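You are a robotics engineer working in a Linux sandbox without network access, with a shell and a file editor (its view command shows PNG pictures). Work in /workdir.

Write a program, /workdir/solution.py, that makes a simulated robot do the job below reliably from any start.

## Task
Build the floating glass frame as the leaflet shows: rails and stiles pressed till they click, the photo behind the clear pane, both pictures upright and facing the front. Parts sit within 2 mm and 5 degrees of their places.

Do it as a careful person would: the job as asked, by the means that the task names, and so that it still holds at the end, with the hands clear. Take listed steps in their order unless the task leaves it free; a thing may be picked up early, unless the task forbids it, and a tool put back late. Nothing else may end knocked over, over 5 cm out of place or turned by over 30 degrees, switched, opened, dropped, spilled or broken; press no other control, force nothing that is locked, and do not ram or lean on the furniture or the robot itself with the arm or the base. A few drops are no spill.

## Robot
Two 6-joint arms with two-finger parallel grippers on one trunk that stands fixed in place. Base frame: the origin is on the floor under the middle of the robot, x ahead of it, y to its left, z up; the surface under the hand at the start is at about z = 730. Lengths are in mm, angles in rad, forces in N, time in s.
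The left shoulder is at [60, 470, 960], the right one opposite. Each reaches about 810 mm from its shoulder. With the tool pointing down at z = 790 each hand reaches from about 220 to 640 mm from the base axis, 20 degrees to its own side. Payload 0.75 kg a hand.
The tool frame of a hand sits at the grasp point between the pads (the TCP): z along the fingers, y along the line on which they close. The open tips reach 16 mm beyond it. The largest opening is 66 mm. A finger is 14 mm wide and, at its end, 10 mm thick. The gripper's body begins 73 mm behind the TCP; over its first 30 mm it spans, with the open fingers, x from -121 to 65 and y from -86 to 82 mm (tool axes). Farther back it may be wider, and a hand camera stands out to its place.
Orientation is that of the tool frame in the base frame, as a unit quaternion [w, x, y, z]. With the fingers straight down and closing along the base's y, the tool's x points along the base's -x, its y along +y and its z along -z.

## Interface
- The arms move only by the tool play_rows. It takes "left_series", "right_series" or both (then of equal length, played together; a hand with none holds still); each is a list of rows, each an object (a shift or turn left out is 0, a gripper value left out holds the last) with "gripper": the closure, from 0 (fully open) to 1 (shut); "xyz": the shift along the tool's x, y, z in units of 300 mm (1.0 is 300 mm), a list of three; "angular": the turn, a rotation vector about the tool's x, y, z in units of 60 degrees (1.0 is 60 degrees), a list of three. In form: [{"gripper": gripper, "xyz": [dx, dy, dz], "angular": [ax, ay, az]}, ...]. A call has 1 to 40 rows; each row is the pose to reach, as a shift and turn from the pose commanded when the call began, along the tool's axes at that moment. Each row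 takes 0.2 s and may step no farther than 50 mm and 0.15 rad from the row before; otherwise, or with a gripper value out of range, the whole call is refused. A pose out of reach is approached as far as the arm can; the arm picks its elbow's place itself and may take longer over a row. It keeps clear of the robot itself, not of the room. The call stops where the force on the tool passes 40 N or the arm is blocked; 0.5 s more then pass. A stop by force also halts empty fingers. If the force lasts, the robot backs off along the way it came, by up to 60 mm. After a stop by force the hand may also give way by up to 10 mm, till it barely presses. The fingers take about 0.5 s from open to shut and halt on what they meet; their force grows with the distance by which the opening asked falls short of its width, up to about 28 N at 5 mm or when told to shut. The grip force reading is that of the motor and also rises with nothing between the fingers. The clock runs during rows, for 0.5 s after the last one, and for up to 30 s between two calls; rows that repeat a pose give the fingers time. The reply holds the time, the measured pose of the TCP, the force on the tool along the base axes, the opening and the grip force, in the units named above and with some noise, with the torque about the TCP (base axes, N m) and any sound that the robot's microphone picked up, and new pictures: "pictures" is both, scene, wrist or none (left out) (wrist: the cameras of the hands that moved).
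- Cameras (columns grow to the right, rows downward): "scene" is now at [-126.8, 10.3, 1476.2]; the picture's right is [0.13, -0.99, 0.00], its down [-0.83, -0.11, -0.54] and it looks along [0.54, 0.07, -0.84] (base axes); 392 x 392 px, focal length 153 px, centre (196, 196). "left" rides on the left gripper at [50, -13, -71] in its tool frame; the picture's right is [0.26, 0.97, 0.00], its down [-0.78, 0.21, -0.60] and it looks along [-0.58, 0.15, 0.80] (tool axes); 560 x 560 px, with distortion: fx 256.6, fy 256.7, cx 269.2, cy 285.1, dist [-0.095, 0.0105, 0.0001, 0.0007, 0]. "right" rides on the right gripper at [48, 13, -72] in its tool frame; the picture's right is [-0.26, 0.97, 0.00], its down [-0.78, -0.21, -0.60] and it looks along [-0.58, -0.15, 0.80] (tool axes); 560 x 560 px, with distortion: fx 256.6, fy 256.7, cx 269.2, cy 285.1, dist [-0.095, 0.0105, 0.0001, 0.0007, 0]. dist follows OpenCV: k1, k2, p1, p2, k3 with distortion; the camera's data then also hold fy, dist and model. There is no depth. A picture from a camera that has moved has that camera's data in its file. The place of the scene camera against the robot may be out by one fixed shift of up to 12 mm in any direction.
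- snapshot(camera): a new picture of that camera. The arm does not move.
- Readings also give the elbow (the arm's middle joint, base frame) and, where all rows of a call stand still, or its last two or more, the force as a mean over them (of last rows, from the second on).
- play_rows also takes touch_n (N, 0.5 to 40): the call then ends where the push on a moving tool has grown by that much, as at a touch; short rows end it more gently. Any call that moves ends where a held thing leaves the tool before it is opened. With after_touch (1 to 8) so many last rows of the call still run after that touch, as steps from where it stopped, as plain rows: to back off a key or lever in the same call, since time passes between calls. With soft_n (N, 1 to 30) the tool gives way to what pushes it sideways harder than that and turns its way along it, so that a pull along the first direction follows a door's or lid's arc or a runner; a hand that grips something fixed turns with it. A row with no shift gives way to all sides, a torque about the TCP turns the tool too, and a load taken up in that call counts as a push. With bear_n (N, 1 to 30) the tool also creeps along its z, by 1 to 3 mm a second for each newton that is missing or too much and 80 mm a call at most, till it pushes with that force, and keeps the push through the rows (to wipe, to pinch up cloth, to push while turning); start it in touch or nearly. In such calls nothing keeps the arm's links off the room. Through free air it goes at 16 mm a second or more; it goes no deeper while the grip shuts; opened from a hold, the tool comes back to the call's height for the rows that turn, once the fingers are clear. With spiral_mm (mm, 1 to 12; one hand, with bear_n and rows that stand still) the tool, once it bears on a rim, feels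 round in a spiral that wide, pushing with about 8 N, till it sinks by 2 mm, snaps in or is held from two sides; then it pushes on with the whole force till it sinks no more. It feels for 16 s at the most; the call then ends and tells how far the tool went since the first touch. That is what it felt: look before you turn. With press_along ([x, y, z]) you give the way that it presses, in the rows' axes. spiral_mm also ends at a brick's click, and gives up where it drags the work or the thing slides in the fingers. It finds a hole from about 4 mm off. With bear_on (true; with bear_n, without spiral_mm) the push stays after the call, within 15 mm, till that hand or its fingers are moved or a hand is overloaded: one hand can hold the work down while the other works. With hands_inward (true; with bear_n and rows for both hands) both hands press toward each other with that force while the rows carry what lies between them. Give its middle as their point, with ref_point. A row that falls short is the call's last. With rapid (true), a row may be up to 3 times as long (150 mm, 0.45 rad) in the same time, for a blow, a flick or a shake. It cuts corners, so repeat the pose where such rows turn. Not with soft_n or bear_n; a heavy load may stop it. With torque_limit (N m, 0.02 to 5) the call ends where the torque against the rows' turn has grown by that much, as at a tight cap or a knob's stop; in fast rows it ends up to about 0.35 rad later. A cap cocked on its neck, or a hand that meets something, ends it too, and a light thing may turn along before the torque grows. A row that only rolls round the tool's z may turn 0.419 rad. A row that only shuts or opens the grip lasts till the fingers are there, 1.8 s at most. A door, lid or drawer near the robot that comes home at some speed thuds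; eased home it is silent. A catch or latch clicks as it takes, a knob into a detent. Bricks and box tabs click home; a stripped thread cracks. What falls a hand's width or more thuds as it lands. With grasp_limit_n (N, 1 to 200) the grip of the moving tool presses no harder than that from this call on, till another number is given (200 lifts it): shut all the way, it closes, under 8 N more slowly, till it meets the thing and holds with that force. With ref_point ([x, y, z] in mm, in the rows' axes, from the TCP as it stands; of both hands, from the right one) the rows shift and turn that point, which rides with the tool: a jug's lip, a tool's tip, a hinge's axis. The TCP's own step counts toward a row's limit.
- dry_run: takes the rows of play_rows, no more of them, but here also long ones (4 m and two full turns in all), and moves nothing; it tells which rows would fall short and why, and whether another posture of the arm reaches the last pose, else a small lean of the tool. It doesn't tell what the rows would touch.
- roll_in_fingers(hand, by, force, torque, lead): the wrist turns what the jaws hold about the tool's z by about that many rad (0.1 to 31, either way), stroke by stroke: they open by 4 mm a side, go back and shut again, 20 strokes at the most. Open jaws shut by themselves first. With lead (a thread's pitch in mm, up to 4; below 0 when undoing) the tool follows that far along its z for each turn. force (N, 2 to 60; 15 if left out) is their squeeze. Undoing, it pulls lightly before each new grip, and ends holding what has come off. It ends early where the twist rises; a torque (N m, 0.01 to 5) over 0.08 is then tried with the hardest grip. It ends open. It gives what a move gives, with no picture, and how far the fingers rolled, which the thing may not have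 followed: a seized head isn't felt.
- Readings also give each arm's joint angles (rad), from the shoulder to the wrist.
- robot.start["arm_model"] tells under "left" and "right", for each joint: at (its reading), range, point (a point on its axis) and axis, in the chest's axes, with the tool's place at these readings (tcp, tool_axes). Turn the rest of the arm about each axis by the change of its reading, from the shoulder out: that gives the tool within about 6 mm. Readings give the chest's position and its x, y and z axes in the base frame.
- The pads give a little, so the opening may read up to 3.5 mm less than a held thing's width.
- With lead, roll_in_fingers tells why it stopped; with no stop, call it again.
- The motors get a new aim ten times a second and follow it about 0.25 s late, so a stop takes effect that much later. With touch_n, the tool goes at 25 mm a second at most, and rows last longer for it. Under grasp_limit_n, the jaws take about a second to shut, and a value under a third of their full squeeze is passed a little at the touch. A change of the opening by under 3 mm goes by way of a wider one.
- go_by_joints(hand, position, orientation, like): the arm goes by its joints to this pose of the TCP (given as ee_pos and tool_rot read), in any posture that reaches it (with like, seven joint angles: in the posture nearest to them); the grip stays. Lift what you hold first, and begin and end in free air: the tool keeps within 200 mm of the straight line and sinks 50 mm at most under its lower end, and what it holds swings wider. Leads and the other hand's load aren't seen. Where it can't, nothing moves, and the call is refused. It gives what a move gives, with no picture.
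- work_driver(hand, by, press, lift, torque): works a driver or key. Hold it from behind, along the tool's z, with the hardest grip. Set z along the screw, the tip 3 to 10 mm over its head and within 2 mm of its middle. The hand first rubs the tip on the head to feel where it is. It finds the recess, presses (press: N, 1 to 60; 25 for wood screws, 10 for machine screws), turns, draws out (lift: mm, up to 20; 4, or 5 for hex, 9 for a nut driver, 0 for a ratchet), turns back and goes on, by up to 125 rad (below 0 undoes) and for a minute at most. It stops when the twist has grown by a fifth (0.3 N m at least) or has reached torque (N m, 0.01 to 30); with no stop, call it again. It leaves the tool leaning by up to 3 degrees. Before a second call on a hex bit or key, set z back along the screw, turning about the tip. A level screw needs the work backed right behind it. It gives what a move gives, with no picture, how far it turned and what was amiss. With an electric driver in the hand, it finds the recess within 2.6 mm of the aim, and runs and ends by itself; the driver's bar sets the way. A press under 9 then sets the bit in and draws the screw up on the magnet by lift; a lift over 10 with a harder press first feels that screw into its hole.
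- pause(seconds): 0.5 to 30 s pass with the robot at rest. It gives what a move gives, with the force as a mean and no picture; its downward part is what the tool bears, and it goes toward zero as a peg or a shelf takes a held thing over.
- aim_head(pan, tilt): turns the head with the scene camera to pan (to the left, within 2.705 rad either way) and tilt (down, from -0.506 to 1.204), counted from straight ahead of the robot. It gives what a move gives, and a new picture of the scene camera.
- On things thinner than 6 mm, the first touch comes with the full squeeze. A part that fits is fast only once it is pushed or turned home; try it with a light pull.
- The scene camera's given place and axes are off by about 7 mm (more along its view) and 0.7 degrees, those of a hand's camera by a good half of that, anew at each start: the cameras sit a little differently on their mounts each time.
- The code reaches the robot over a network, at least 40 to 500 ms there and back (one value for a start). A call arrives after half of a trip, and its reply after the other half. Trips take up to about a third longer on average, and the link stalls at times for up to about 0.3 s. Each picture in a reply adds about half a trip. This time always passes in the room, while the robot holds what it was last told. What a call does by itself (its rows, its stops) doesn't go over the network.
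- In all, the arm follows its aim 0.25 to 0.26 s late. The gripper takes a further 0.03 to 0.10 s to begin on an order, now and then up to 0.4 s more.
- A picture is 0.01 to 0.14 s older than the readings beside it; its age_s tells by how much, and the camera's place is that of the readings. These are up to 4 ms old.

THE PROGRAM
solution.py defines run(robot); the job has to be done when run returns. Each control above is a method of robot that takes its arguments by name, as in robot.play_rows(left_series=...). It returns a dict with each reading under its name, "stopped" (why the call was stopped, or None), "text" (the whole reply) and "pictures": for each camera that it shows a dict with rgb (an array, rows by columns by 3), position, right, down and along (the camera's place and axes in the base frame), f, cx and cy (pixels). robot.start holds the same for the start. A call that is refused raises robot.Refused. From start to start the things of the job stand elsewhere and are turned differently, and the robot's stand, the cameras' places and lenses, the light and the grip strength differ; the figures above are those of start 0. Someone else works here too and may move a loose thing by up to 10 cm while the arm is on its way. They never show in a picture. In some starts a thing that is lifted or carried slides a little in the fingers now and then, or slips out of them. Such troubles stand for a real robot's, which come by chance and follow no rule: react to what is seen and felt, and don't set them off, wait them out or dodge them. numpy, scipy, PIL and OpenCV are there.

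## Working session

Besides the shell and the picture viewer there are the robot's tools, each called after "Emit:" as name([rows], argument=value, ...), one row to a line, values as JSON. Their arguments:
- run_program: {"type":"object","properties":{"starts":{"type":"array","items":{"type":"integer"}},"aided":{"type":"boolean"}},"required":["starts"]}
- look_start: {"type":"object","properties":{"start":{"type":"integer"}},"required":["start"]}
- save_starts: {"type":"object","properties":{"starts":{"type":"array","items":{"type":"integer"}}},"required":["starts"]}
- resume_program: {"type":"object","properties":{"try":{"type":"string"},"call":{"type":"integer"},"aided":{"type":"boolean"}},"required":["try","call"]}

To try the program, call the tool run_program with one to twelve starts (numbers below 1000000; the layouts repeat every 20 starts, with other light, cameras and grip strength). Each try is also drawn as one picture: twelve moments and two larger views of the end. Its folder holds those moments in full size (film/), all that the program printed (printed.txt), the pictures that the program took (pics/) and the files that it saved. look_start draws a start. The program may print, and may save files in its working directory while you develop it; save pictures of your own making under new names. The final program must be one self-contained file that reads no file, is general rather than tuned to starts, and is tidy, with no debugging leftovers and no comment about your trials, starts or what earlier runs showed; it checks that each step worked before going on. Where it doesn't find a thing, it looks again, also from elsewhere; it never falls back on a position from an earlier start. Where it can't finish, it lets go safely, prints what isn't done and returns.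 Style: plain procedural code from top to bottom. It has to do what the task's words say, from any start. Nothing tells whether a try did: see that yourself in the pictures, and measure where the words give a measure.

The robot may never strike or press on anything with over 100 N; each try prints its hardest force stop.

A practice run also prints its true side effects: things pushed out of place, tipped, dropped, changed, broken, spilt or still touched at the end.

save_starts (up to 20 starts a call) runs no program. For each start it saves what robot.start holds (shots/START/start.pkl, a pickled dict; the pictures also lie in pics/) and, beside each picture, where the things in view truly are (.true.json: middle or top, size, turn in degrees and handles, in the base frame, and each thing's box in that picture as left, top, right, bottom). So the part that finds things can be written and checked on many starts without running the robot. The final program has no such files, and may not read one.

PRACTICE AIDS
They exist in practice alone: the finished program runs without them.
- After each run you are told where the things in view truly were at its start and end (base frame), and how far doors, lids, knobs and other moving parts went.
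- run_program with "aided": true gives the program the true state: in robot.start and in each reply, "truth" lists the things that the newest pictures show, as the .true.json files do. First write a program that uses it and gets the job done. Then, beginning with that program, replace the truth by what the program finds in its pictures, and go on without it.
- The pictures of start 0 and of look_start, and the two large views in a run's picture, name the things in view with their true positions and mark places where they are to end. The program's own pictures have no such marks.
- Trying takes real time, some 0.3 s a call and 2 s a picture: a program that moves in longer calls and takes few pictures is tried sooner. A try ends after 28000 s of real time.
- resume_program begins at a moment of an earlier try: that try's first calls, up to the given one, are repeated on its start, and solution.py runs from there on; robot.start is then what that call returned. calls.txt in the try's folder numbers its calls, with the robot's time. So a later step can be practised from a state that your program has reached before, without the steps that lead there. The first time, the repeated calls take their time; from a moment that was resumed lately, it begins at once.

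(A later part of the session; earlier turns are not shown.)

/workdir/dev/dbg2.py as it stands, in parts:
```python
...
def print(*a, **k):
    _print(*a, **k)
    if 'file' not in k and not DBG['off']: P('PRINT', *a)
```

```bash
cd /workdir && sed -n 861,1225p solution.py
```

```text
    ARM[hand]["camera"] = node(camera["T"], parent=ARM[hand]["tool"])
    ARM[hand]["view"] = make_view(picture, ARM[hand]["camera"])


def robot_nodes():
    """The robot, as things that hide others."""
    nodes = [node(np.eye(4), form=shape([(s, HAND) for s in surroundings()[:4]]))]
    for hand, arm in ARM.items():
        links = [apply(inv(tool(hand)), solid) for solid in arm_solids(hand, arm["q"])[:2]]
        nodes.append(node(np.eye(4), None, arm["tool"],
                          shape([(s, HAND) for s in hand_solids(arm["opening"], 1.5) + links])))
    return nodes


def on_table(mm, degrees, T=np.eye(4)):
    """Covariance of the pose of a thing that may slide and turn on the table."""
    return spread((mm, mm, .01), (.002, .002, degrees), T)


def loosen(name, mm, degrees):
    """Allow for a thing having moved: anyhow in a hand, else on the table, along with what it stands in."""
    if holder(name):
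        THING[name]["cov"] = THING[name]["cov"] + spread(mm, degrees)
    else:
        base = chain(THING[name])[0]
        base["cov"] = base["cov"] + on_table(mm, degrees, base["T"])


def lodge(thing, parent, home, mm, degrees):
    """Let a thing stand in a stand or a seat, which keeps it within some mm and degrees of a pose on its parent."""
    slack = spread(mm, degrees)
    thing.update(T=home, cov=slack, parent=parent, home=home, slack=slack)
    return thing


def in_stand(name, board):
    home = shift(*STANDS[name], 4) @ turn(Y, -1.2)
    return lodge(node(None, form=SHAPES[name]), board, home, (.7, 1, .3), (.1, .7, .3))


def age(name):
    """Trust a thing's pose a little less than after the last look; a lodged thing is drawn to its home."""
    thing = THING[name]
    if holder(name) or thing["parent"] is None:
        loosen(name, *((.3, .3) if holder(name) else (.02, .01) if name == "plinth" else (.3, .15)))
    else:
        thing["T"] = thing["home"] @ from_twist(.8 * twist(inv(thing["home"]) @ thing["T"]))
        thing["cov"] = .64 * thing["cov"] + .36 * thing["slack"]


def shows(count, share=.45):
    """Whether enough of a thing's expected edge points were found, also of those that tell its place lengthwise."""
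    return count[0] >= max(15, .5 * count[1]) and count[3] >= min(share * count[4] - 3, 20)


def merit(counts):
    return 3 * counts[:, 0].sum() - 2 * counts[:, 1].sum()


def snapshots(hands):
    for hand in hands:
        ARM[hand]["view"] = make_view(call("snapshot", camera=hand)["pictures"][hand], ARM[hand]["camera"])
    return [ARM[hand]["view"] for hand in hands]


def interpret(views, wanted=()):
    """Fit arms and things to the views. Returns, by name, the found and the expected edge points of each thing."""
    names = list(THING)
    before = {name: save([THING[name]]) for name in names}
    for name in names:
        age(name)
    priors = {hand: predict_tool(hand) for hand in HANDS}
    lodged = [name for name in names if THING[name]["parent"] and not holder(name) and name not in wanted]
    free = [ARM[hand]["tool"] for hand in HANDS] + [THING[name] for name in names if name not in lodged]

    def good(counts):
        return shows(counts.sum(0)) and all(shows(counts[names.index(name)]) for name in wanted)

    counts = best_fit(views, list(THING.values()) + robot_nodes(), free, good, (1, 1.5, 2.5, 4),
                      [THING[name] for name in lodged])
    for name, count in zip(names, counts):
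        near = min(apart(where(view["node"]), where(THING[name]))[0] for view in views) < 380
        if not (shows(count) and (near or name in [*wanted, "board"])):
            restore(before[name])
    for hand in HANDS:
        if shows(counts.sum(0)) and counts[:, 0].sum() > 60:
            learn_arm(hand, *priors[hand])
        take_reading(hand)
    return dict(zip(names, counts))


def look(hands, wanted=()):
    """Take new pictures with these hands. Returns whether they show the wanted things where they were expected."""
    counts = interpret(snapshots(hands), wanted)
    return all(shows(counts[name]) for name in wanted)


def likeliest(views, name, starts, cov):
    """Fit a thing from several starting poses. Returns the fitted pose that explains the views best."""
    free = [THING[name]] + [ARM[hand]["tool"] for hand in HANDS]
    before, tries = save(free), []
    for T in starts:
        THING[name].update(T=T, cov=cov)
        found, expected = fit(views, list(THING.values()) + robot_nodes(), free).sum(0)[:2]
        tries.append((found - .4 * expected, THING[name]["T"]))
        restore(before)
    return max(tries, key=lambda t: t[0])[1]


def dark_patches(view, hiding, region, size, patch, colour, count, least):
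    """Poses of the rectangles of a given size that stand out darkest in a colour in a level region, best first."""
    cell = 4
    xs, ys = (np.arange(-s / 2, s / 2, cell) for s in size)
    grid = np.stack([*np.meshgrid(xs, ys, indexing="ij"), np.zeros((len(xs), len(ys)))], axis=2)
    points = apply(region, grid.reshape(-1, 3))
    pixels = project(view, apply(inv(where(view["node"])), points)).reshape(len(xs), len(ys), 2).astype(np.float32)
    light = cv2.remap(np.log(view["image"]) @ np.float32(colour), pixels, None, cv2.INTER_LINEAR)
    seen = in_sight(view, hiding, points).reshape(light.shape)
    if seen.sum() < 100:
        return []
    light[~seen] = np.median(light[seen])
    half = int(np.hypot(*patch) / 2 + 24) // cell
    offsets = np.stack(np.mgrid[-half:half + 1, -half:half + 1], axis=2) * cell
    yaws, scores = np.arange(-90, 90, 5), []
    for yaw in yaws:
        local = offsets @ turn(Z, yaw)[:2, :2]
        beyond = (np.abs(local) - np.divide(patch, 2)).max(2)
        rim = (beyond > 6) & (beyond < 22)
        inside, *sides = (cv2.filter2D(light, -1, (m / m.sum()).astype(np.float32))
                          for m in (beyond < 0, rim & (local[..., 0] > 0), rim & (local[..., 0] < 0)))
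        scores.append((np.min(sides, axis=0) + np.mean(sides, axis=0)) / 2 - inside)
    best, turned = np.max(scores, axis=0), np.argmax(scores, axis=0)
    found = []
    while len(found) < count and best.max() > least:
        at = np.unravel_index(best.argmax(), best.shape)
        T = pose(grid[at]) @ turn(Z, yaws[turned[at]])
        found.append(region @ T)
        best[(np.abs(apply(inv(T), grid)[..., :2]) < np.multiply(patch, .8) + 6).all(2)] = 0
    return found


def find_kit(view):
    """Find the plinth and the board with its stands in a view of the scene camera."""
    hiding, top, tries = robot_nodes(), BOARD_TOP + PLINTH_HEIGHT, []
    for T in dark_patches(view, hiding, shift(520, 0, top), (640, 1000), (110, 220), (-1, 2.5, -1), 3, .1) * 2:
        kit = {"plinth": node(T, spread((8, 8, 6), (.3, .3, 3)), form=SHAPES["plinth"])}
        kit["board"] = node(shift(-50, 0, -PLINTH_HEIGHT), spread((15, 15, .1), (0, 0, 1.5)), kit["plinth"],
                            SHAPES["board"])
        kit.update({name: in_stand(name, kit["board"]) for name in STANDS})
        counts = fit([view], list(kit.values()) + hiding, [kit["plinth"], kit["board"]])
        tries.append((merit(counts), shows(counts[0]), kit))
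    _, found, kit = max(tries, key=lambda t: t[0], default=(0, False, None))
    if found:
        kit["plinth"].update(T=levelled(kit["plinth"]["T"], shift(z=top)), cov=on_table(.05, .02))
        kit["board"].update(T=levelled(where(kit["board"]), shift(z=BOARD_TOP)), parent=None, cov=on_table(6, 1))
        THING.update(kit)
    return found


def black_patches(view):
    """Where a view shows what may be rails or stiles lying on the board, other than those that are known."""
    region, hiding = where(THING["board"]) @ shift(z=14), list(THING.values()) + robot_nodes()
    known = body([s for name in THING if name != "board" for s in bulk(name)] + bulk("board")[1:])[0]
    return [T for T in dark_patches(view, hiding, region, (360, 810), (30, 134), (1, .5, -.5), 6, .45)
            if distance(T[None, :3, 3], known) > 20]


def end_misfit(view, stile, others):
    """How badly the colours around a stile's two ends agree with a drawing of its tenon and dowel (a logarithm)."""
    camera, misfit = where(view["node"]), 0
    grid = np.mgrid[-16:17, -16:17].reshape(2, -1).T
    for end in apply(where(stile), [[0, 0, -3], [0, 0, STILE_LENGTH + 3]]):
        points = end + grid @ camera[:3, :2].T
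        pixels = project(view, apply(inv(camera), points)).astype(np.float32)
        _, material, normal, _ = cast([stile] + others, camera[:3, 3], unit(points - camera[:3, 3]))
        pale, black = material == PALE, np.isin(material, (BLACK, HOLLOW))
        drawing = np.c_[pale, black, pale * normal[:, 2], black * normal[:, 2]].reshape(33, 33, 4)
        terms = np.c_[cv2.GaussianBlur(drawing, (0, 0), 1).reshape(-1, 4), grid, np.ones(len(grid))]
        used, errors = in_picture(view, pixels) & (pale | black | (material == BOARD)), []
        for nudge in itertools.product((-1, -.5, 0, .5, 1), repeat=2):
            colour = np.log(cv2.remap(view["image"], pixels[None] + np.float32(nudge), None, cv2.INTER_LINEAR)[0, used])
            hue = colour - .9 * colour.mean(1, keepdims=True)
            errors.append(np.sum((terms[used] @ np.linalg.lstsq(terms[used], hue, rcond=None)[0] - hue) ** 2))
        misfit += np.log(min(errors) / (used.sum() + 1) + 1e-6)
    return misfit


def right_way_round(view, stile):
    """How much better a view agrees with a stile as it is thought to lie than with its ends exchanged."""
    others = [thing for thing in THING.values() if thing is not stile] + robot_nodes()
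    return end_misfit(view, node(where(stile) @ END_FOR_END, form=STILE), others) - end_misfit(view, stile, others)


def lay(view, others, patch, form, lie=np.eye(4)):
    """A black part fitted to a patch on the board, starting from several turns, and the counts of its edge points."""
    tries = []
    for yaw in (0, -6, 6, 0):
        T = patch @ shift(z=-14) @ turn(Z, yaw) @ lie
        part = node(T, spread((6, 6, .4), (.3, .3, 3), T), form=form)
        count = fit([view], [part] + others, [part])[0] + 1e-3
        tries.append((merit(count[None]), node(levelled(part["T"], T), on_table(1, .5, part["T"]), form=form), count))
        if count[0] > .9 * count[1]:
            break
    return max(tries, key=lambda t: t[0])[1:]


def identify(view, patch):
    """Which of the unknown black parts lies at a patch: its name and node, or None where the view leaves a doubt."""
    others = list(THING.values()) + robot_nodes()
    if in_sight(view, others, apply(patch, box(-10, 10, -74, 74, 0, 10))).sum() < 7:
        return None
    if "bottom rail" not in THING:
        rail, (found, _, possible, _, _) = lay(view, others, patch, SHAPES["bottom rail"])
        if found > max(80, .8 * possible):
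            return "bottom rail", rail
        if found > .65 * possible and all(name in THING for name in STILES):
            return None
    for name in [name for name in STILES if name not in THING][:1]:
        for lie, enough in zip(STILE_LIES, (.15, .15, .22, .22)):
            stile, (found, expected, *_) = lay(view, others, patch, STILE, lie)
            if found > max(65, .88 * expected) and right_way_round(view, stile) > enough:
                return name, stile
    if "top rail" not in THING and all(name in THING for name in STILES):    # it has no marks of its own
        rail, (found, expected, *_) = lay(view, others, patch, SHAPES["top rail"])
        if found > max(50, .8 * expected):
            return "top rail", rail
    return None


def view_from(hand, T):
    """The view that the hand's camera would have with the tool at T, and the hand that would be in it."""
    base = node(T, spread(2, .7))
    return ({**ARM[hand]["view"], "node": node(ARM[hand]["camera"]["T"], parent=base)},
            node(np.eye(4), None, base, ARM[hand]["open hand"]))


def go_and_face(hand, spot, distances, worth, extra=()):
    """Take an empty hand to where its camera gets the view of a spot that is worth the most."""
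    if ARM[hand]["opening"] < 60:
        set_grip(hand, 66)
    mover, world = body(carried(hand)), obstacles(hand, extra=extra)
    candidates = []
    for _ in range(4000):
        T = pose(spot) @ aim(RNG.uniform(-180, 180), RNG.uniform(0, 85), RNG.uniform(-180, 180))
        candidates.append(posture(hand, T @ shift(RNG.uniform(-10, 60), 0, -RNG.uniform(*distances))))
    candidates = [q for q in candidates if q is not None]
    candidates.sort(key=lambda q: way_length(q, ARM[hand]["q"]) * RNG.uniform(.3, 1))
    free = list(itertools.islice((q for q in candidates if clearance(hand, q, mover, world) > 30), 70))
    if not free:
        raise Trouble(f"the {hand} hand finds no place to look from")
    scores = [worth(*view_from(hand, frames(ARM[hand]["geometry"], q)[-1])) - way_length(q, ARM[hand]["q"]) / 5000
              for q in free]
    travel(hand, free[int(np.argmax(scores))])


def overlook(hand, patch):
    """Go to where the hand's camera shows a patch of the board whole, with what lies around it and the plinth."""
    spot = patch[:3, 3]
    whole = apply(patch, RNG.uniform(-1, 1, (80, 3)) * [28, 95, 14])
    area = spot + RNG.uniform(-1, 1, (80, 3)) * [100, 130, 0]
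    anchor = apply(where(THING["plinth"]), SHAPES["plinth"]["points"][::12] * [1, 1, 0])
    hiding = list(THING.values()) + robot_nodes()[2 - HANDS.index(hand):][:1]

    def worth(view, own_hand):
        steep = -unit(spot - where(view["node"])[:3, 3])[2]
        shares = [in_sight(view, hiding + [own_hand], points).mean() for points in (whole, area, anchor)]
        return np.dot(shares, [3, 1, .4]) + steep

    go_and_face(hand, spot, (170, 260), worth)


def forget(name):
    """Drop what is known of a rail or stile. Returns the patch of the board at which to look for it first."""
    middle = bulk(name)[0].mean(0)
    del THING[name]
    return shift(*middle[:2], BOARD_TOP + 14)


def search_board(hints=()):
    """Find the rails and stiles that are not known, looking closely at one dark patch after the other.

    One part may have been taken for another, so those that a close view does not bear out are sought anew."""
    hands = [hand for hand in HANDS if not held(hand)]
    hints = [*hints, *black_patches(scene_view())]
    for attempt in range(1, 25):
        if all(name in THING for name in RAILS + STILES):
            return
        board = where(THING["board"])
        hint = hints.pop(0) if hints else board @ shift(RNG.uniform(-110, 20), (0, 250, -250)[attempt % 3], 14)
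        hand = min(hands, key=lambda h: apart(SHOULDERS[h], hint)[0])
        overlook(hand, hint)
        view, = snapshots([hand])
        for name, (found, expected, *_) in interpret([view]).items():
            if name in RAILS + STILES and THING[name]["parent"] is None:
                near = apart(where(view["node"]), where(THING[name]))[0] < 350
                if attempt % 8 == 0 or near and found < .55 * expected - 12:
                    hints.append(forget(name))
        patches = black_patches(view)
        for patch in patches + patches[::-1]:
            hints = [T for T in hints if apart(T, patch)[0] > 35]
            if any(apart(patch, pose(bulk(name)[0].mean(0)))[0] < 30 for name in THING):
                continue
            part = apart(where(view["node"]), patch)[0] < 400 and identify(view, patch)
            if part:
                THING.update([part])
            else:
                hints.append(patch)
    raise Trouble("not all rails and stiles are to be found")


def scene_view():
    picture = call("snapshot", camera="scene")["pictures"]["scene"]
    return make_view(picture, node(camera_pose(picture)))


def find_plinth():
    """Find the plinth again, with what stands on it, by fitting it to the scene camera's picture from many places."""
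    view, plinth, tries = scene_view(), THING["plinth"], []
    things, last = [thing for thing in THING.values() if chain(thing)[0] is plinth], plinth["T"]
    hiding = [THING[name] for name in STANDS if chain(THING[name])[0] is not plinth] + robot_nodes()
    for x, y in itertools.product(range(-100, 101, 25), repeat=2):
        if np.hypot(x, y) < 115:
            plinth.update(T=shift(x, y) @ last, cov=spread((9, 9, 6), (.3, .3, 4)))
            counts = fit([view], things + hiding, [plinth])
            tries.append((merit(counts[:len(things)]), levelled(plinth["T"], last)))
    plinth.update(T=max(tries, key=lambda t: t[0])[1], cov=on_table(4, 1.5))


def get_bearings(robot):
    """Calibrate the cameras and find every part."""
    ROBOT.update(robot=robot, clicks=0, setbacks=0)
    THING.clear()
    for hand in HANDS:
        ARM[hand] = {"errors": np.zeros(30), "doubt": np.diag(ARM_DOUBT ** 2), "tool": node(np.eye(4)),
                     "side": np.zeros(6), "open hand": shape([(s, HAND) for s in hand_solids(66, 1.5)])}
    note_readings(robot.start)
    for hand in HANDS:
        ARM[hand]["command"] = ARM[hand]["read"] + lead(hand, ARM[hand]["read"], np.zeros(6))
        calibrate_camera(hand, robot.start["pictures"][hand])
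    view = make_view(robot.start["pictures"]["scene"], node(camera_pose(robot.start["pictures"]["scene"])))
    for pan, tilt in ((0, 1), (.3, .85), (-.3, .85), (0, .7)):
        if find_kit(view):
            return search_board()
        for hand in HANDS:
            travel(hand, RESTING[hand])
        call("aim_head", pan=pan, tilt=tilt)
        view = scene_view()
    raise Trouble("the plinth is not to be seen")


# ---------------------------------------------------------------- how the parts go in

SUPPORTS = {**dict.fromkeys(STILES, ("bottom rail",)), **dict.fromkeys((*PANES, "top rail"), STILES)}
# How far above its place a part first meets its seat.
ENTRY = {"bottom rail": POCKET_DEPTH, "top rail": DOWEL_LENGTH, "backdrop": SLOT_DEPTH,
         **dict.fromkeys(STILES, TENON_LENGTH), **dict.fromkeys(PANES, STILE_LENGTH + GROOVE_DEPTH)}
# How far a part in its seat may be from its place, along and about the axes.
PLAY = {**dict.fromkeys(RAILS + STILES, ((.2, .2, .4), (.08, .08, .3))),
        **dict.fromkeys(PANES, ((.8, .4, .4), (.2, .6, .3))), "backdrop": ((.4, .8, .4), (.2, .6, .3))}
# A corner of the end with which a part enters its seat; of the top rail, the rear rim of a dowel hole.
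FOOT = {"bottom rail": (14, 66, 0), **dict.fromkeys(STILES, (7.8, 3.8, -TENON_LENGTH)),
        **dict.fromkeys(PANES, (1.5, 52.5, 0)), "top rail": (-3, 57, 0), "backdrop": (2.5, 90, 0)}
# A part enters with one corner first. That corner is set in from the seat's walls along x and y (mm) while the part
# leans toward it (degrees). It dips so far (mm) before pushes along x, along y and down (N) slide it to the walls.
# The top rail leans the other way, so that the rims of its holes catch on the dowels as it slides over them.
```

```bash
cd /workdir && sed -n 1226,1545p solution.py
```

```text
TACTICS = {
    "bottom rail": {"inset": (3, 4), "lean": (5, 1.2), "dip": 2, "push": (2.5, 2.5, 2)},
    **dict.fromkeys(STILES, {"inset": (2.5, 2), "lean": (6, 9), "dip": 1, "push": (2.2, 2, 2)}),
    "photo pane": {"inset": (1.75, 2.5), "lean": (0, 8), "dip": 5, "push": (0, 1.2, 0)},
    "clear pane": {"inset": (8, 9), "lean": (0, 11), "dip": 5, "push": (.8, 1.2, 0)},
    "top rail": {"inset": (2, 0), "lean": (-10, 0), "dip": -.5, "push": (2, 0, 2)},
    "backdrop": {"inset": (0, 4), "lean": (0, 4), "dip": 5, "push": (0, 1.5, 0)},
}
LAST_LEAN = .18    # the share of the lean that is left when all corners are in


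def leading_corner(hand, name):
    """The signs along x and y of the corner that goes in first. An arm draws a part more gently than it pushes."""
    return np.array([1 if name in PANES else -1, 1 if hand == "left" else -1])


def over(hand, name, goal, height, inset=0.0, lean=0.0):
    """A part's pose with its leading corner over a goal on the plinth, with shares of the inset and of the lean."""
    corner, tactics = leading_corner(hand, name), TACTICS[name]
    pivot = pose(goal[:3, 3] + np.multiply(FOOT[name], [*corner, 1]))
    about_y, about_x = lean * corner * tactics["lean"] * [1, -1]
    leaning = pivot @ turn(Y, about_y) @ turn(X, about_x) @ inv(pivot)
    return where(THING["plinth"]) @ shift(*-corner * tactics["inset"] * inset, height) @ leaning @ goal


def waiting(name):
    """Where a part waits, from its entering pose, to be looked at; a pane keeps off the other's look-alike rim."""
    return shift(-35 if name in PANES else 0, 0, 24)


# ---------------------------------------------------------------- choosing grips

PAD = shift(4, 0, 10)    # where the fingers touch, in the tool's frame
SPARE = 18               # how much wider than a part the fingers open around it


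def grips(name):
    """The ways to hold a part: what speaks against each, the tool's pose in the part's frame, and the width held."""
    if name in STILES:
        ways = [(abs(z - 28) / 12 + abs(tilt - 60) / 30, shift(z=z) @ aim(azimuth, tilt), 28 if azimuth % 180 else 18)
                for z in (24, 34, 50, 70, 100) for tilt in (55, 65, 75, 90) for azimuth in (0, 90, 180, 270)]
    elif name in RAILS:
        ways = [(abs(y) / 12 + tilt / 40, shift(0, y, 10 if name == "top rail" else 17) @ aim(azimuth, tilt), 28)
                for y in (0, -10, 10, -25, 25, -42, 42, -55, 55) for tilt in (0, 8, 15, 22, 30, 40, 48)
                for azimuth in (90, -90)]
    else:
        thick, half, top = SHAPES[name]["bulk"][0][7] * [2, 1, 1]
        ways = [(abs(y) / 25 + tilt / 60 + (20 - depth) / 6, shift(0, y, top - depth) @ aim(azimuth, tilt), thick)
                for y in np.linspace(-1, 1, 7) * min(.75 * half, 48) for tilt in (0, 20, 35, 48, 60, 72)
                for azimuth in (90, -90) for depth in (20, 12)]
    return [(cost, G @ turn(Z, roll) @ inv(PAD), width) for cost, G, width in ways for roll in (0, 180)]


def stand_back(width):
    """The shift of the tool from a grip to where the fingers are clear of the part; panes are gripped deeper."""
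    return shift(z=-43 if width < 10 else -35)


def release(name, G):
    """How far above its place a part in the grip G must be let go: no finger fits between the two panes."""
    return PANE_HEIGHT - (G @ PAD)[2, 3] + 18 if name == "clear pane" else 0


def scene_with(name, T, extra=()):
    """The obstacles for a hand at a part that stands at T."""
    return body(surroundings([name]) + bulk(name, T) + list(extra))


def seat_scene(name):
    """The obstacles for a hand that fits a part."""
    return body(surroundings(PANES if name in PANES else [name]))


@functools.lru_cache(maxsize=None)
def hand_bodies(opening):
    solids = hand_solids(opening)
    return body(solids[:6]), body(solids[6:])


def awkwardness(hand, poses, width, world, strict=True):
    """What speaks against taking a hand with open fingers through some tool poses; inf if it cannot be."""
    postures = []
    for T in poses:
        postures.append(posture(hand, T, 0 if strict else .1))
        if postures[-1] is None:
            return np.inf
    fingers, palm = hand_bodies(round(width + SPARE))
    room = min(min(4 * clearance(hand, q, fingers, world), clearance(hand, q, palm, world)) for q in postures[1:])
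    margins = np.minimum(postures - LOWEST, HIGHEST - postures).min(0)
    strain = np.maximum([.15, .15, .35, .15, .25, .15] - margins, 0).max()
    return np.inf if room < (5 if strict else -3) else max(20 - room, 0) / 8 + 7 * strain


def taking(hand, grip, T, world):
    """The awkwardness of taking or leaving a part at T."""
    _, G, width = grip
    return awkwardness(hand, [shift(z=35) @ T @ G, T @ G, T @ G @ stand_back(width)], width, world)


def fitting(hand, name, grip, world, strict=True):
    """The awkwardness of fitting a part with a grip, and the goal on the plinth that suits the grip best."""
    (_, G, width), options = grip, []
    for goal in [PLACES[name], PLACES[name] @ turn(Z, 180)][:1 if name in ("photo pane", "backdrop") else 2]:
        entering, leaving = over(hand, name, goal, ENTRY[name], 1, 1), over(hand, name, goal, release(name, G))
        upright = over(hand, name, goal, ENTRY[name] - 6)
        poses = [waiting(name) @ entering @ G, entering @ G, upright @ G, leaving @ G, leaving @ G @ stand_back(width)]
        options.append((awkwardness(hand, poses, width, world, strict), goal))
    return min(options, key=lambda option: option[0])


def plan(name):
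    """The hand and the grip to take a part with, and where to bring it for another grip if that is needed.

    After setbacks, chance has a say, so that another grip gets its turn."""
    giver, T = holder(name), where(THING[name])
    ways = [(hand, grip) for hand in HANDS for grip in grips(name)]
    here, there = scene_with(name, T, arm_solids(giver, ARM[giver]["q"]) if giver else ()), seat_scene(name)
    own = np.array([grip[0] for _, grip in ways]) + RNG.uniform(0, .7 * ROBOT["setbacks"], len(ways))
    to_take = np.array([np.inf if hand == giver else taking(hand, grip, T, here) for hand, grip in ways])
    to_fit = own + [fitting(hand, name, grip, there)[0] for hand, grip in ways]
    best = int(np.argmin(to_take + to_fit))
    options = [(to_take[best] + to_fit[best], *ways[best], None)]
    if options[0][0] > to_fit.min() + 3 and not (giver and name in STANDS):
        first, second = ([(costs[k], *ways[k]) for k in np.argsort(costs) if costs[k] < np.inf]
                         for costs in (to_take + .5 * own, to_fit))
        spots = meeting_spots(name) if name in STANDS else free_spots(name)
        options += [detour(name, stop, first if giver else first[:12], second[:20])
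                    for stop in itertools.islice(spots, 240 if giver else 120)]
        if name in STILES and not giver and min(option[0] for option in options) == np.inf:
            options += ways_to_roll(name, first, ways)
    cost, hand, grip, stop = min(options, key=lambda option: option[0])
    if cost == np.inf:
        raise Trouble(f"no grip on the {name} leads to its place")
    return hand, grip, stop


def aloft(stop):
    return stop[2, 3] > BOARD_TOP + 50


def detour(name, stop, first, second):
    """The best of the first ways to bring a part to a stop, at which one of the second ways takes it over."""
    world = scene_with(name, stop)
    leaving, hand, grip = min(((cost + taking(hand, grip, stop, world), hand, grip) for cost, hand, grip in first),
                              key=lambda way: way[0], default=(np.inf, None, None))
    if leaving == np.inf:
        return np.inf, hand, grip, stop
    if aloft(stop):
        world = scene_with(name, stop, arm_solids(hand, posture(hand, stop @ grip[1])))
    retaking = min((cost + taking(taker, new_grip, stop, world) for cost, taker, new_grip in second
                    if taker != hand or not aloft(stop)), default=np.inf)
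    return 2 + .3 * leaving + retaking, hand, grip, stop


def ways_to_roll(name, first, ways):
    """Ways to pass a stile that lies on a wide face to the other hand, which can lay it on a narrow one."""
    at_top = [(cost, hand, grip) for cost, hand, grip in first if (grip[1] @ PAD)[2, 3] > 90]
    at_foot = [(0, hand, (cost, G, width)) for hand, (cost, G, width) in ways
               if (G @ PAD)[2, 3] < 40 and abs(G[0, 2]) > .99]
    return [detour(name, stop, [way], at_foot) for stop, way in zip(meeting_spots(name), itertools.cycle(at_top))]


def free_spots(name):
    """Random poses in which a part would lie free on the board: as it lies now, or a held stile on a narrow face."""
    board = where(THING["board"])
    others = body([s for other in THING if other not in (name, "board") for s in bulk(other)] + bulk("board")[1:])[0]
    for _ in range(3000):
        T = shift(z=BOARD_TOP) @ STILE_LIES[0] @ turn(Z, RNG.choice([0, 180])) if holder(name) else where(THING[name])
        spot = apply(board, [RNG.uniform(-150, 50), RNG.uniform(-330, 330), 0]) * [1, 1, 0]
        stop = pose(spot) @ turn(Z, RNG.uniform(-180, 180)) @ pose(-bulk(name, T)[0].mean(0) * [1, 1, 0]) @ T
        points = body(bulk(name, stop))[1]
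        if (np.abs(apply(inv(board), points)[:, :2]) < [172, 390]).all() and distance(points, others) > 20:
            yield stop


def meeting_spots(name):
    """Random poses in free air in which a part may pass from one hand to the other; a pane stays upright."""
    others = body(surroundings([name]))[0]
    for _ in range(1000):
        turned = turn(Z, RNG.uniform(-15, 15)) if name in STANDS else pose(R=Rotation.random(1, RNG)[0].as_matrix())
        stop = shift(*RNG.uniform([300, -100, 800], [520, 100, 1000])) @ turned
        if distance(body(bulk(name, stop))[1], others) > 50:
            yield stop


# ---------------------------------------------------------------- taking and leaving parts


def tool_for(name, T):
    """The tool's pose that puts a held part at T."""
    return T @ inv(THING[name]["T"])


def reachable(hand, T):
    q = posture(hand, T, .1)
    if q is None:
        raise Trouble(f"the {hand} arm does not reach")
    return q


def take_hold(hand, name, G, width):
    """Close the fingers on a part, with the tool at G in the part's frame."""
    thing, eyes = THING[name], HANDS if holder(name) else [hand]
    set_grip(hand, width + SPARE)
    postures = [reachable(hand, where(thing) @ T) for T in (G @ stand_back(width), G)]
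    make_way(hand, postures)
    travel(hand, postures[0])
    loosen(name, 2, .5)
    if not shows(interpret(snapshots(eyes), [name])[name], .45 if name in STANDS else .6):
        raise Missing(name, "is not where it was")
    if name in STILES and thing["parent"] is None and right_way_round(ARM[hand]["view"], thing) < -.12:
        thing["T"] = thing["T"] @ END_FOR_END
        raise Trouble(f"the {name} lies the other way round")
    settle(hand, where(thing) @ G @ stand_back(width) @ shift(z=10), (4, 2, 4), 2)
    glide(hand, where(thing) @ G, 7)
    if look(eyes, [name]) or name in STANDS:    # a pane hardly shows edge on
        settle(hand, where(thing) @ G, (2, 1.2, 1.5))
        set_grip(hand, 0)
    if abs(ARM[hand]["opening"] + .8 - width) > min(3, width / 2):
        draw_back(hand, width + SPARE)
        raise Missing(name, "is not between the fingers")
    ARM[hand]["width"] = ARM[hand]["opening"]
    thing.update(T=inv(tool(hand)) @ where(thing), parent=ARM[hand]["tool"], cov=spread(1.5, 2), grip=(G, width))


def pick(name, hand, grip, stop):
    """Take a part from where it lies or stands, or from the other hand, and lift it clear."""
    (_, G, width), thing, giver = grip, THING[name], holder(name)
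    take_hold(hand, name, G, width)
    thing["stop"] = stop
    if giver:
        thing["origin"] = thing["origin"] if stop is None else stop
        draw_back(giver, ARM[giver]["width"] + SPARE)
    else:
        thing["origin"] = where(thing)
        glide(hand, shift(z=35) @ tool(hand), 7)
    if giver or name not in STANDS:    # the hand's own camera sees a pane edge on
        look_at_held(HANDS if giver else [hand], name)


def look_at_held(hands, name, thorough=False):
    """Find a held part in new pictures, even if it has slid or swung in the fingers. Returns the counts of the fit."""
    thing, views = THING[name], snapshots(hands)
    slides = [inv(tool(holder(name))) @ shift(z=-mm) @ where(thing) for mm in (0, 9, 18)]
    counts = interpret(views, [name])
    found, expected = counts[name][:2]
    lost = not shows(counts[name]) or found < (.5 if name in PANES else .62) * expected
    if lost or thorough:
        before = save([thing])
        swings = [PAD @ turn(Y, degrees) @ inv(PAD) @ slides[0] for degrees in range(-54, 55, 9) if degrees and lost]
        doubt = spread((5, 1, 5), (1.5, 4, 1.5), thing["T"])
        thing.update(T=likeliest(views, name, slides + swings, doubt), cov=spread(2, 2))
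        again = interpret(views, [name])
        if shows(again[name]) and again[name][0] > max(1.05 * found, .62 * again[name][1]):
            return again
        restore(before)
    return counts


def draw_back(hand, opening):
    """Open the fingers and draw them back from a part, till they could shut or open wide without touching it."""
    set_grip(hand, opening)
    start, world = tool(hand), obstacles(hand)
    for back in range(35, 120, 20):
        if back > 35 and posture(hand, start @ shift(z=-back), .1) is None:
            return
        glide(hand, start @ shift(z=-back), 8)
        if min(clearance(hand, ARM[hand]["q"], hand_bodies(width)[0], world) for width in (0, 33, 66)) > 6:
            return


def put_down(hand, name, stop):
    """Set a part down on the board or into its stand."""
    postures = [reachable(hand, tool_for(name, shift(z=height) @ stop)) for height in (35, 0)]
    make_way(hand, postures)
    travel(hand, postures[0])
    if name not in STANDS:
        look_at_held([hand], name)
    clear = 23 if name in STANDS else 4
    glide(hand, tool_for(name, shift(z=clear + 3) @ stop), 8)
    settle(hand, tool_for(name, shift(z=clear) @ stop), (2, .6, 2) if name in STANDS else 2.5)
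    glide(hand, tool_for(name, shift(z=-1) @ stop), 2, touching=True)
    lying = node(stop, on_table(4, 2, stop), form=SHAPES[name])
    THING[name] = in_stand(name, THING["board"]) if name in STANDS else lying
    draw_back(hand, ARM[hand]["opening"] + SPARE)
    look([hand], [name])


def fetch(name):
    """Get a part into a hand, in a grip that suits its place. Returns the hand."""
    for _ in range(6):
        hand = holder(name)
        if hand and THING[name]["stop"] is None:
            return hand
        if hand and aloft(THING[name]["stop"]):
            travel(hand, reachable(hand, tool_for(name, THING[name]["stop"])))
        elif hand:
            put_down(hand, name, THING[name]["stop"])
        pick(name, *plan(name))
    raise Trouble(f"the {name} does not get into a suitable grip")


# ---------------------------------------------------------------- fitting parts


def foot_corners(name):
    return np.array([(x, y, 1) for x in (-1, 1) for y in (-1, 1)]) * FOOT[name]


def foot_offsets(name):
    """How far the corners of a part's foot are from their places, along the plinth's axes, lowest first."""
    corners, thing = foot_corners(name), THING[name]
    offsets = apply(inv(where(THING["plinth"])) @ where(thing), corners) - apply(thing["goal"], corners)
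    return offsets[np.argsort(offsets[:, 2])]


def height_of(name):
    return foot_offsets(name)[:, 2].mean()
```

```bash
cd /workdir && sed -n 1546,1950p solution.py
```

```text
def tool_over(hand, name, height, inset=0.0, lean=0.0):
    return tool_for(name, over(hand, name, THING[name]["goal"], height, inset, lean))


def levers(n, points):
    """How points that ride on a node move along the world's axes when the node moves."""
    T = where(n)
    axes = np.broadcast_to(T[:3, :3], (len(points), 3, 3))
    return np.concatenate([axes, np.cross(apply(inv(T), points)[:, None], axes)], axis=2)


def watch(hand, name, keep_off=()):
    """Take an empty hand to where its camera tells best how a part's foot stands to what it enters."""
    loose = {other: node(where(THING[other]), spread(1.5, 1), form=SHAPES[other])
             for other in (name, *SUPPORTS.get(name, ("plinth",)))}
    built = [thing for other, thing in THING.items() if other not in loose and chain(thing)[0] is THING["plinth"]]
    hiding = [THING[other] for other in STANDS if other != name and THING[other]["parent"] is THING["board"]]
    hiding += robot_nodes()[2 - HANDS.index(hand):][:1]
    part, *supports = loose.values()
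    corners = apply(part["T"], foot_corners(name))
    nearest = np.argmin([np.linalg.norm(corners - support["T"][:3, 3], axis=1) for support in supports], axis=0)
    gap = np.concatenate([levers(part, corners)] + [-levers(support, corners) * (nearest == k)[:, None, None]
                                                    for k, support in enumerate(supports)], axis=2)

    def worth(view, own_hand):
        things, free = [part, *supports, *built, *hiding, own_hand], [part, *supports, own_hand["parent"]]
        edges = visible_edges(view, things)
        useful = edges["plain"] & (edges["owner"] < len(loose) + len(built))
        edges = {key: value[useful] for key, value in edges.items()}
        J = edge_jacobian(view, edges, things, free)
        cov = np.linalg.inv(np.linalg.inv(joint_covariance(free)) + J.T @ (J * edge_trust(edges["line"])[:, None]))
        return -np.log(np.einsum("cij,jk,cik->", gap, cov[:-6, :-6], gap) + 8e3 * np.trace(cov[3:5, 3:5])) / 2

    go_and_face(hand, corners.mean(0), (50, 230), worth, keep_off)


def look_at_work(name, shaken=True, thorough=False):
    """Look at a held part with both cameras; after contact it, and the plinth, may have shifted."""
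    if shaken:
        loosen(name, 1, 1.5)
        loosen("plinth", 1.2, .4)
    sunk = name == "clear pane" and height_of(name) < ENTRY[name] - 20    # in front of the photo it hardly shows
    counts = interpret(snapshots(HANDS)) if sunk else look_at_held(HANDS, name, thorough)
    if not (sunk or shows(counts[name])):
        raise Trouble(f"the {name} does not show in the fingers")
    if not shows(counts["plinth"]):
        loosen("plinth", 4, 1.5)
        if not look(HANDS, ["plinth"]):
            raise Missing("plinth", "is not where it was")


def check_grip(name):
    if name in RAILS and (inv(THING[name]["T"]) @ PAD)[2, 3] > SHAPES[name]["bulk"][0][7, 2] + 3:
        raise Trouble(f"the {name} has slid down to the finger tips")


def carry_over(hand, name):
    """Carry a held part over its seat and set the other hand to watch."""
    thing = THING[name]
    check_grip(name)
    cost, thing["goal"] = fitting(hand, name, (0, inv(thing["T"]), ARM[hand]["width"]), seat_scene(name), False)
    if cost == np.inf:
        raise Trouble(f"the grip on the {name} does not suit its place")
    stages = [tool_over(hand, name, ENTRY[name], 1, 1), tool_over(hand, name, ENTRY[name] - 6),
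              tool_over(hand, name, release(name, inv(thing["T"])))]
    postures = [angles(ARM[hand]["geometry"], T) for T in [waiting(name) @ stages[0], *stages]]
    make_way(hand, postures)
    travel(hand, postures[0])
    watch(OTHER[hand], name, [solid for q in postures[1:] for solid in arm_solids(hand, q)])
    look_at_work(name, thorough=name in STANDS)
    check_grip(name)


def hover(hand, name, height, aside=(0, 0)):
    """Hold a part ready to enter its seat, by small corrections in free air. Returns whether it was there already."""
    T = shift(*aside) @ tool_over(hand, name, height, 1, 1)
    aimed = apply(T @ THING[name]["T"], foot_corners(name))
    allowed = [*np.clip(np.multiply(TACTICS[name]["inset"], .4), .45, 1.5), 2] + .2 * (aimed - aimed.min(0))[:, 2:]
    for attempt in range(10):
        miss = (apply(where(THING[name]), foot_corners(name)) - aimed) @ where(THING["plinth"])[:3, :3]
        if (np.abs(miss) < allowed * (1.3 if attempt == 0 else .9 + attempt / 10)).all():
            return attempt == 0
        glide(hand, T, 3)
    return False


def press(hand, name, steps, jiggle=0.0):
    """Push a held part through its foot, in steps of (tool pose, force along the plinth's axes)."""
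    axes = where(THING["plinth"])[:3, :3]
    bear(hand, [(T, axes @ force) for T, force in steps], apply(THING[name]["T"], FOOT[name] * Z), jiggle)


def probe(hand, name):
    """Feel a part's leading corner into a narrow gap: set it down lightly; where it is held up, lift and aim anew."""
    entry = ENTRY[name]
    for attempt in range(6):
        glide(hand, tool_over(hand, name, entry - 2.5, 1, 1), 1.5, touching=True)
        reached = foot_offsets(name)[0, 2]
        if reached > entry - 4:
            glide(hand, tool_over(hand, name, max(min(reached, entry) - 3, entry - 5.5), 1, 1), 1.5, touching=True)
        if foot_offsets(name)[0, 2] < entry - 2:
            return True
        glide(hand, shift(z=6) @ tool(hand), 3)
        if attempt % 2:
            look_at_work(name)
        hover(hand, name, entry + 5, RNG.normal(0, .15 * attempt, 2))
    return False


def enter(hand, name):
    """Get a part's foot into its seat: one corner first, well inside, then slid to the walls till the rest drops in."""
    tactics, entry, corner = TACTICS[name], ENTRY[name], leading_corner(hand, name)
    clear, rest, down = entry + (11 if name in PANES else 5), entry - tactics["dip"], tactics["push"][2]
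    glide(hand, tool_over(hand, name, clear + 5, 1, 1), 5)
    for _ in range(3):
        look_at_work(name, False)
        if hover(hand, name, clear):
            break
    if down:
        heights = [*np.linspace(clear, rest, 5)[1:], rest]
        press(hand, name, [(tool_over(hand, name, z, 1, 1), -down * Z * (z == rest)) for z in heights])
    elif not probe(hand, name):
        return False
    for strength in (1, 1.6, 2.3):
        x, y = strength * corner * tactics["push"][:2]
        lower, steps = entry - (8 if name in PANES else 6), []
        for t in (.35, .7, 1, 1, 1, 1) if x else ():
            steps.append((tool_over(hand, name, rest, (1 - t, 1), 1), [t * x, 0, -down]))
        for t in (.35, .7, 1, 1, 1, 1, 1) if y else ():
            steps.append((tool_over(hand, name, rest, (x == 0, 1 - t), 1), [x, t * y, -down]))
        for t in (.2, .4, .6, .8, 1, 1, 1, 1):
            steps.append((tool_over(hand, name, rest + (lower - rest) * t, (x == 0, 0), 1 - (1 - LAST_LEAN) * t),
                          [.7 * x, .7 * y, -down - 1.5]))
        press(hand, name, steps, 1 if down else .6)
        look_at_work(name)
        offsets = foot_offsets(name)
        if (offsets[0, :2] * corner > [1.8 if name == "clear pane" else 3.5, 4.5 if name in PANES else 2.5]).any():
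            return False    # it has slid past its seat
        if offsets[2, 2] < entry - 1.5:
            return True
        if not y:
            return False
    return False


def push_home(hand, name, clicks):
    """Straighten a part that has entered its seat, and push it down to its place; rails and stiles till they click."""
    end, lean, stalls, seen_at = release(name, inv(THING[name]["T"])), LAST_LEAN, 0, height_of(name)
    sideways = .3 * leading_corner(hand, name) * TACTICS[name]["push"][:2]
    while ROBOT["clicks"] <= clicks and stalls < 3 and (lean or height_of(name) > end + 1.5 + 2 * (stalls > 0)):
        height, shares = height_of(name), (.15, .3, .5, .7, .85, 1, 1, 1, 1) if lean or stalls else (.35, .7, 1, 1)
        force = [*sideways * [lean > 0 or name in PANES, lean > 0], -2 - stalls]
        steps = [(tool_over(hand, name, height + max(-8, end - height) * t, (name == "photo pane", 0), lean * (1 - t)),
                  force) for t in shares]
        press(hand, name, steps, .8 if lean or stalls else 0)
        if lean or height_of(name) > height - 1 or height_of(name) < max(seen_at - 35, end + 1.5):
            look_at_work(name)
            seen_at = height_of(name)
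        lean, stalls = 0, stalls + 1 if height_of(name) > height - 1 else 0
    if name in RAILS + STILES:
        snap_in(hand, name, clicks)
        return height_of(name) < 5
    return height_of(name) < end + 3.5


def snap_in(hand, name, clicks):
    """Press a part ever harder till more than so many clicks have been heard, or harder than any joint needs."""
    for force in (7, 11, 15, 19):
        if ROBOT["clicks"] > clicks and height_of(name) < 2.5:
            return
        press(hand, name, [(tool_over(hand, name, min(height_of(name), 1)), -force * Z)] * 6, .6)
        look_at_work(name)


def let_go(hand, name):
    """Leave a part in its seat and see that it stays there."""
    ease_off(hand)
    lodge(THING[name], THING["plinth"], THING[name]["goal"], *PLAY[name])
    draw_back(hand, ARM[hand]["width"] + SPARE)
    loosen("plinth", 1.2, .4)
    for _ in range(3):
        if look(HANDS, [name]):
            return
        watch(OTHER[hand], name)
    raise Missing(name, "does not show in its seat")


def press_frame(hand):
    """Press every joint of the frame home with the finger tips, which unlike a grip cannot pull one open again."""
    set_grip(hand, 0)
    tip, top = np.array([4, 0, 21]), apply(where(THING["top rail"]), SHAPES["top rail"]["bulk"][0][7] * Z)
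    touching = pose(top + 3 * Z - apply(tool(hand), tip)) @ tool(hand)
    glide(hand, shift(z=8) @ touching, 6)
    settle(hand, shift(z=8) @ touching, 3)
    bear(hand, [(shift(z=z) @ touching, -force * Z) for z, force in ((5, 0), (2, 1), (0, 2), *[(0, 4)] * 3)], tip)
    for force in (10, 15, 20):
        bear(hand, [(tool(hand), -force * Z)] * 6, tip, .6)
        if ROBOT["clicks"] >= len(RAILS + STILES):
            break
    ease_off(hand)
    glide(hand, shift(z=30) @ tool(hand), 6)
    loosen("plinth", 1.2, .4)
    if not look(HANDS, ["plinth"]):
        loosen("plinth", 4, 1.5)


def lean_of(name):
    """Look how far the top of a part that stands loose in a slot is from its place."""
    thing, views = THING[name], snapshots(HANDS)
    interpret(views)
    leans = [PLACES[name] @ shift(y=thing["T"][1, 3]) @ turn(Y, degrees) for degrees in (-2.4, -1.2, 0, 1.2, 2.4)]
    lodge(thing, THING["plinth"], likeliest(views, name, leans, spread(*PLAY[name])), *PLAY[name])
    return apply(inv(PLACES[name]) @ thing["T"], SHAPES[name]["bulk"][0][7] * Z)[0]


def leave_upright(hand, name):
    """Let go of a part that could lean in its slot, and nudge it between the fingers till it stands by itself."""
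    narrow, wide = ARM[hand]["width"] + 7, ARM[hand]["width"] + 26
    ease_off(hand)
    lodge(THING[name], THING["plinth"], inv(where(THING["plinth"])) @ where(THING[name]), *PLAY[name])
    start, across, opening = tool(hand), where(THING["plinth"])[:3, 0], narrow
    set_grip(hand, opening)
    for _ in range(60):
        call("pause", seconds=1.5)
        lean = lean_of(name)
        upright = abs(lean) < 2.3
        if upright and opening == wide:
            break
        if upright or opening == wide:
            opening = wide if upright else narrow
            set_grip(hand, opening)
        else:    # the finger that it leans on takes it most of the way, and it tips upright from there
            aside = across @ (tool(hand) - start)[:3, 3] - np.sign(lean) * max(abs(lean) - 2.2, .8)
            glide(hand, pose(across * np.clip(aside, -8, 8)) @ start, .7)
    draw_back(hand, wide)
    if abs(lean_of(name)) > 3.3:
        print(f"The {name} leans in its slot.")


def has_dropped_in(hand, name):
    """Look whether a part that has left the fingers over its seat stands in it."""
    thing = THING[name]
    if name == "clear pane" and height_of(name) > ENTRY[name] - 5:    # the photo's pane would pass for it
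        return False
    draw_back(hand, ARM[hand]["width"] + SPARE)
    lodge(thing, THING["plinth"], thing["goal"], *PLAY[name])
    T = likeliest(snapshots(HANDS), name, [shift(z=z) @ thing["goal"] for z in (0, 3, 6)], spread((.5, .5, 1.5), 1))
    lodge(thing, THING["plinth"], T, *PLAY[name])
    return look(HANDS, [name])


def lift_out(hand, name):
    ease_off(hand)
    glide(hand, shift(z=max(ENTRY[name] + 14 - foot_offsets(name)[0, 2], 0)) @ tool(hand), 5)


def get_home(hand, name):
    """Try once to get a part from over its seat to its place. Returns whether it is there."""
    clicks = ROBOT["clicks"]
    try:
        return (enter(hand, name) or ROBOT["clicks"] > clicks) and push_home(hand, name, clicks)
    except Trouble:
        if holder(name) and ROBOT["clicks"] > clicks:
            return True
        if holder(name):
            lift_out(hand, name)
            raise
        if not has_dropped_in(hand, name):
            raise
    if name in PANES:
        return True
    take_hold(hand, name, *THING[name]["grip"])
    return push_home(hand, name, clicks)


def fit_in(hand, name):
    """Put a held part into its place and let go of it."""
    carry_over(hand, name)
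    for _ in range(4):
        if get_home(hand, name):
            break
        lift_out(hand, name)
        look_at_work(name)
    else:
        raise Trouble(f"the {name} does not go into its seat")
    if name == "backdrop":
        leave_upright(hand, name)
    elif holder(name):
        let_go(hand, name)
    if name == "top rail":
        press_frame(hand)


# ---------------------------------------------------------------- the job


def find_again(name):
    """Look for a thing that is not where it was thought to be."""
    if name == "plinth":
        for hand in HANDS:
            travel(hand, RESTING[hand])
        find_plinth()
    elif holder(name):
        look_at_held(HANDS, name)
    elif name in RAILS + STILES:
        search_board([forget(name)] if name in THING else [])
    else:
        thing = THING[name] = in_stand(name, THING["board"])
        for mm in (3, 8, 16):
            hand = min(HANDS, key=lambda h: apart(SHOULDERS[h], where(thing))[0])
            overlook(hand, pose(bulk(name)[0].mean(0)))
            loosen(name, mm / 2, .5)
            thing["cov"] = thing["cov"] + spread((0, mm, 0), (0, 1.5, 0))
            if look([hand], [name]):
                thing["home"] = shift(y=thing["T"][1, 3] - thing["home"][1, 3]) @ thing["home"]
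                return
        raise Trouble(f"the {name} is not to be found")


def install(name):
    """Fetch a part and fit it, starting afresh after whatever goes wrong."""
    missing = []
    for ROBOT["setbacks"] in range(8):
        try:
            for hand in HANDS if ROBOT["setbacks"] else ():
                ease_off(hand)
            while missing:
                find_again(missing[-1])
                missing.pop()
            if THING[name]["parent"] is not THING["plinth"]:
                fit_in(fetch(name), name)
            return
        except Trouble as trouble:
            print(f"{trouble}; trying again")
            if isinstance(trouble, Missing):
                missing.append(trouble.name)
            elif holder(name) and name in RAILS + STILES:
                THING[name]["stop"] = THING[name]["origin"]
            elif holder(name):    # it may have been seen wrongly in the fingers
                THING[name].update(T=inv(THING[name]["grip"][0]), cov=spread(2, 2))
    raise Trouble(f"the {name} could not be fitted")


def clear_hands():
    """Put back what a hand still holds, and take both hands away from the work."""
    for hand in HANDS:
        try:
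            for name in held(hand):
                put_down(hand, name, THING[name]["origin"])
            travel(hand, RESTING[hand])
        except Trouble as trouble:
            print(f"The {hand} hand stays where it is: {trouble}.")


def run(robot):
    to_do = list(PLACES)
    try:
        get_bearings(robot)
        while to_do:
            install(to_do[0])
            print(f"The {to_do.pop(0)} is in its place.")
    except Trouble as trouble:
        print(f"Giving up: {trouble}. Not fitted: {', '.join(to_do)}.")
    clear_hands()
```

```bash
cd /workdir && ls runs | tail -14; for d in runs/036_*; do echo "== $d"; grep -c . $d/log.txt; grep -h "trying again\|Giving up\|leans" $d/printed.txt | cut -c1-150; echo "snaps: $(grep -h 'heard' $d/log.txt | grep -o 'snap\|pop\|click\|thud' | sort | uniq -c | tr '\n' ' ')"; tail -1 $d/calls.txt | cut -c1-100; done
```

```text
035_start153
035_start154
036_start136
036_start148
036_start154
036_start160
036_start161
036_start163
036_start164
036_start166
036_start170
036_start171
036_start175
036_start179
== runs/036_start136
990
the first stile is not where it was; trying again
the first stile has slipped out of the fingers; trying again
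snaps:       4 snap 
414 1054.3 s play_rows
== runs/036_start148
855
the bottom rail has slipped out of the fingers; trying again
snaps:       4 snap 
350 822.1 s play_rows
== runs/036_start154
885
snaps:       4 snap 
358 973.6 s play_rows
== runs/036_start160
904
snaps:       4 snap 
371 913.1 s play_rows
== runs/036_start161
896
snaps:       4 snap 
363 919.7 s play_rows
== runs/036_start163
880
snaps:       4 snap 
358 891.5 s play_rows
== runs/036_start164
908
snaps:       4 snap 
374 902.0 s play_rows
== runs/036_start166
1069
snaps:       4 snap 
437 1091.9 s play_rows
== runs/036_start170
902
snaps:       4 snap 
366 950.1 s play_rows
== runs/036_start171
898
snaps:       4 snap 
369 1012.9 s play_rows
== runs/036_start175
910
the bottom rail is not where it was; trying again
the top rail has slipped out of the fingers; trying again
snaps:       4 snap       1 thud 
371 966.4 s play_rows
== runs/036_start179
994
snaps:       1 pop       5 snap 
405 916.3 s play_rows
```

```bash
cd /workdir && awk 'length>120' solution.py | wc -l; python - <<'E'
import ast,re
s=open('solution.py').read()
t=ast.parse(s)
names=[]
for n in t.body:
    if isinstance(n,(ast.FunctionDef,ast.ClassDef)): names.append(n.name)
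    elif isinstance(n,ast.Assign):
        for tg in n.targets:
            names+= [x.id for x in ast.walk(tg) if isinstance(x,ast.Name)]
for n in names:
    if len(re.findall(r'\b'+n+r'\b',s))<2: print('unused',n)
E
python -m pyflakes solution.py 2>&1 | head
```

```text
0
python3.13: No module named pyflakes
```

```bash
cd /workdir && grep -n "heard" runs/036_start179/log.txt | cut -c1-220; grep -n "heard" runs/036_start175/log.txt | cut -c1-220; cat runs/036_start179/printed.txt | head -20; cp solution.py solution_final_v8.txt; head -c 300 solution.py; grep -c "pickle\|open(" solution.py
```

```text
71:[30 91s]     l 21  at [447.39  51.68 778.69] F [-2.9, 3.7, 5.2] op 26.6  ['heard: snap'] 
202:[83 200s]     l 9  at [441.17 104.55 809.3 ] F [-4.6, 7.2, 8.0] op 17.0  ['heard: snap'] 
294:[120 277s]     r 9  at [438.26 -11.45 806.84] F [-5.1, -8.5, 8.3] op 17.1  ['heard: snap'] 
658:[261 557s]     l 4  at [444.67  49.2  943.55] F [-2.0, 0.6, 0.2] op 2.8  ['heard: pop'] 
779:[312 692s]     l 14  at [445.71  45.75 936.32] F [1.4, 0.2, 5.9] op 27.0  ['heard: snap, snap'] 
94:[42 149s]     r 21  at [468.63 -57.36 777.91] F [0.3, -0.1, 5.9] op 26.9  ['heard: snap'] 
177:[75 230s]     r 21  at [458.12   3.62 807.83] F [-0.4, -2.2, 4.9] op 17.3  ['heard: snap'] 
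270:[110 299s]     r 9  at [ 459.84 -111.7   809.  ] F [-1.1, -2.4, 3.5] op 17.1  ['heard: snap'] 
591:[236 601s]     r 32  at [296.75 -83.83 929.58] F [2.6, 3.7, 1.2] op 0.2 stopped in row 21 (right hand): the held thing left the tool; the commanded pose is now the measured one ['heard: thud', 'stopped in row 21 (rig
710:[288 764s]     r 9  at [464.9  -59.65 932.91] F [2.0, 0.1, 7.1] op 26.7  ['heard: snap'] 
The bottom rail is in its place.
The first stile is in its place.
The second stile is in its place.
The photo pane is in its place.
The clear pane is in its place.
The top rail is in its place.
The backdrop is in its place.
"""Builds the floating glass frame with two arms.

Every part is found by fitting its shape to the edges in the hand cameras' pictures. The same fits teach the program
how far each arm truly is from its readings. One hand carries a part while the other hand's camera watches it.
Lengths are in mm; po0
```

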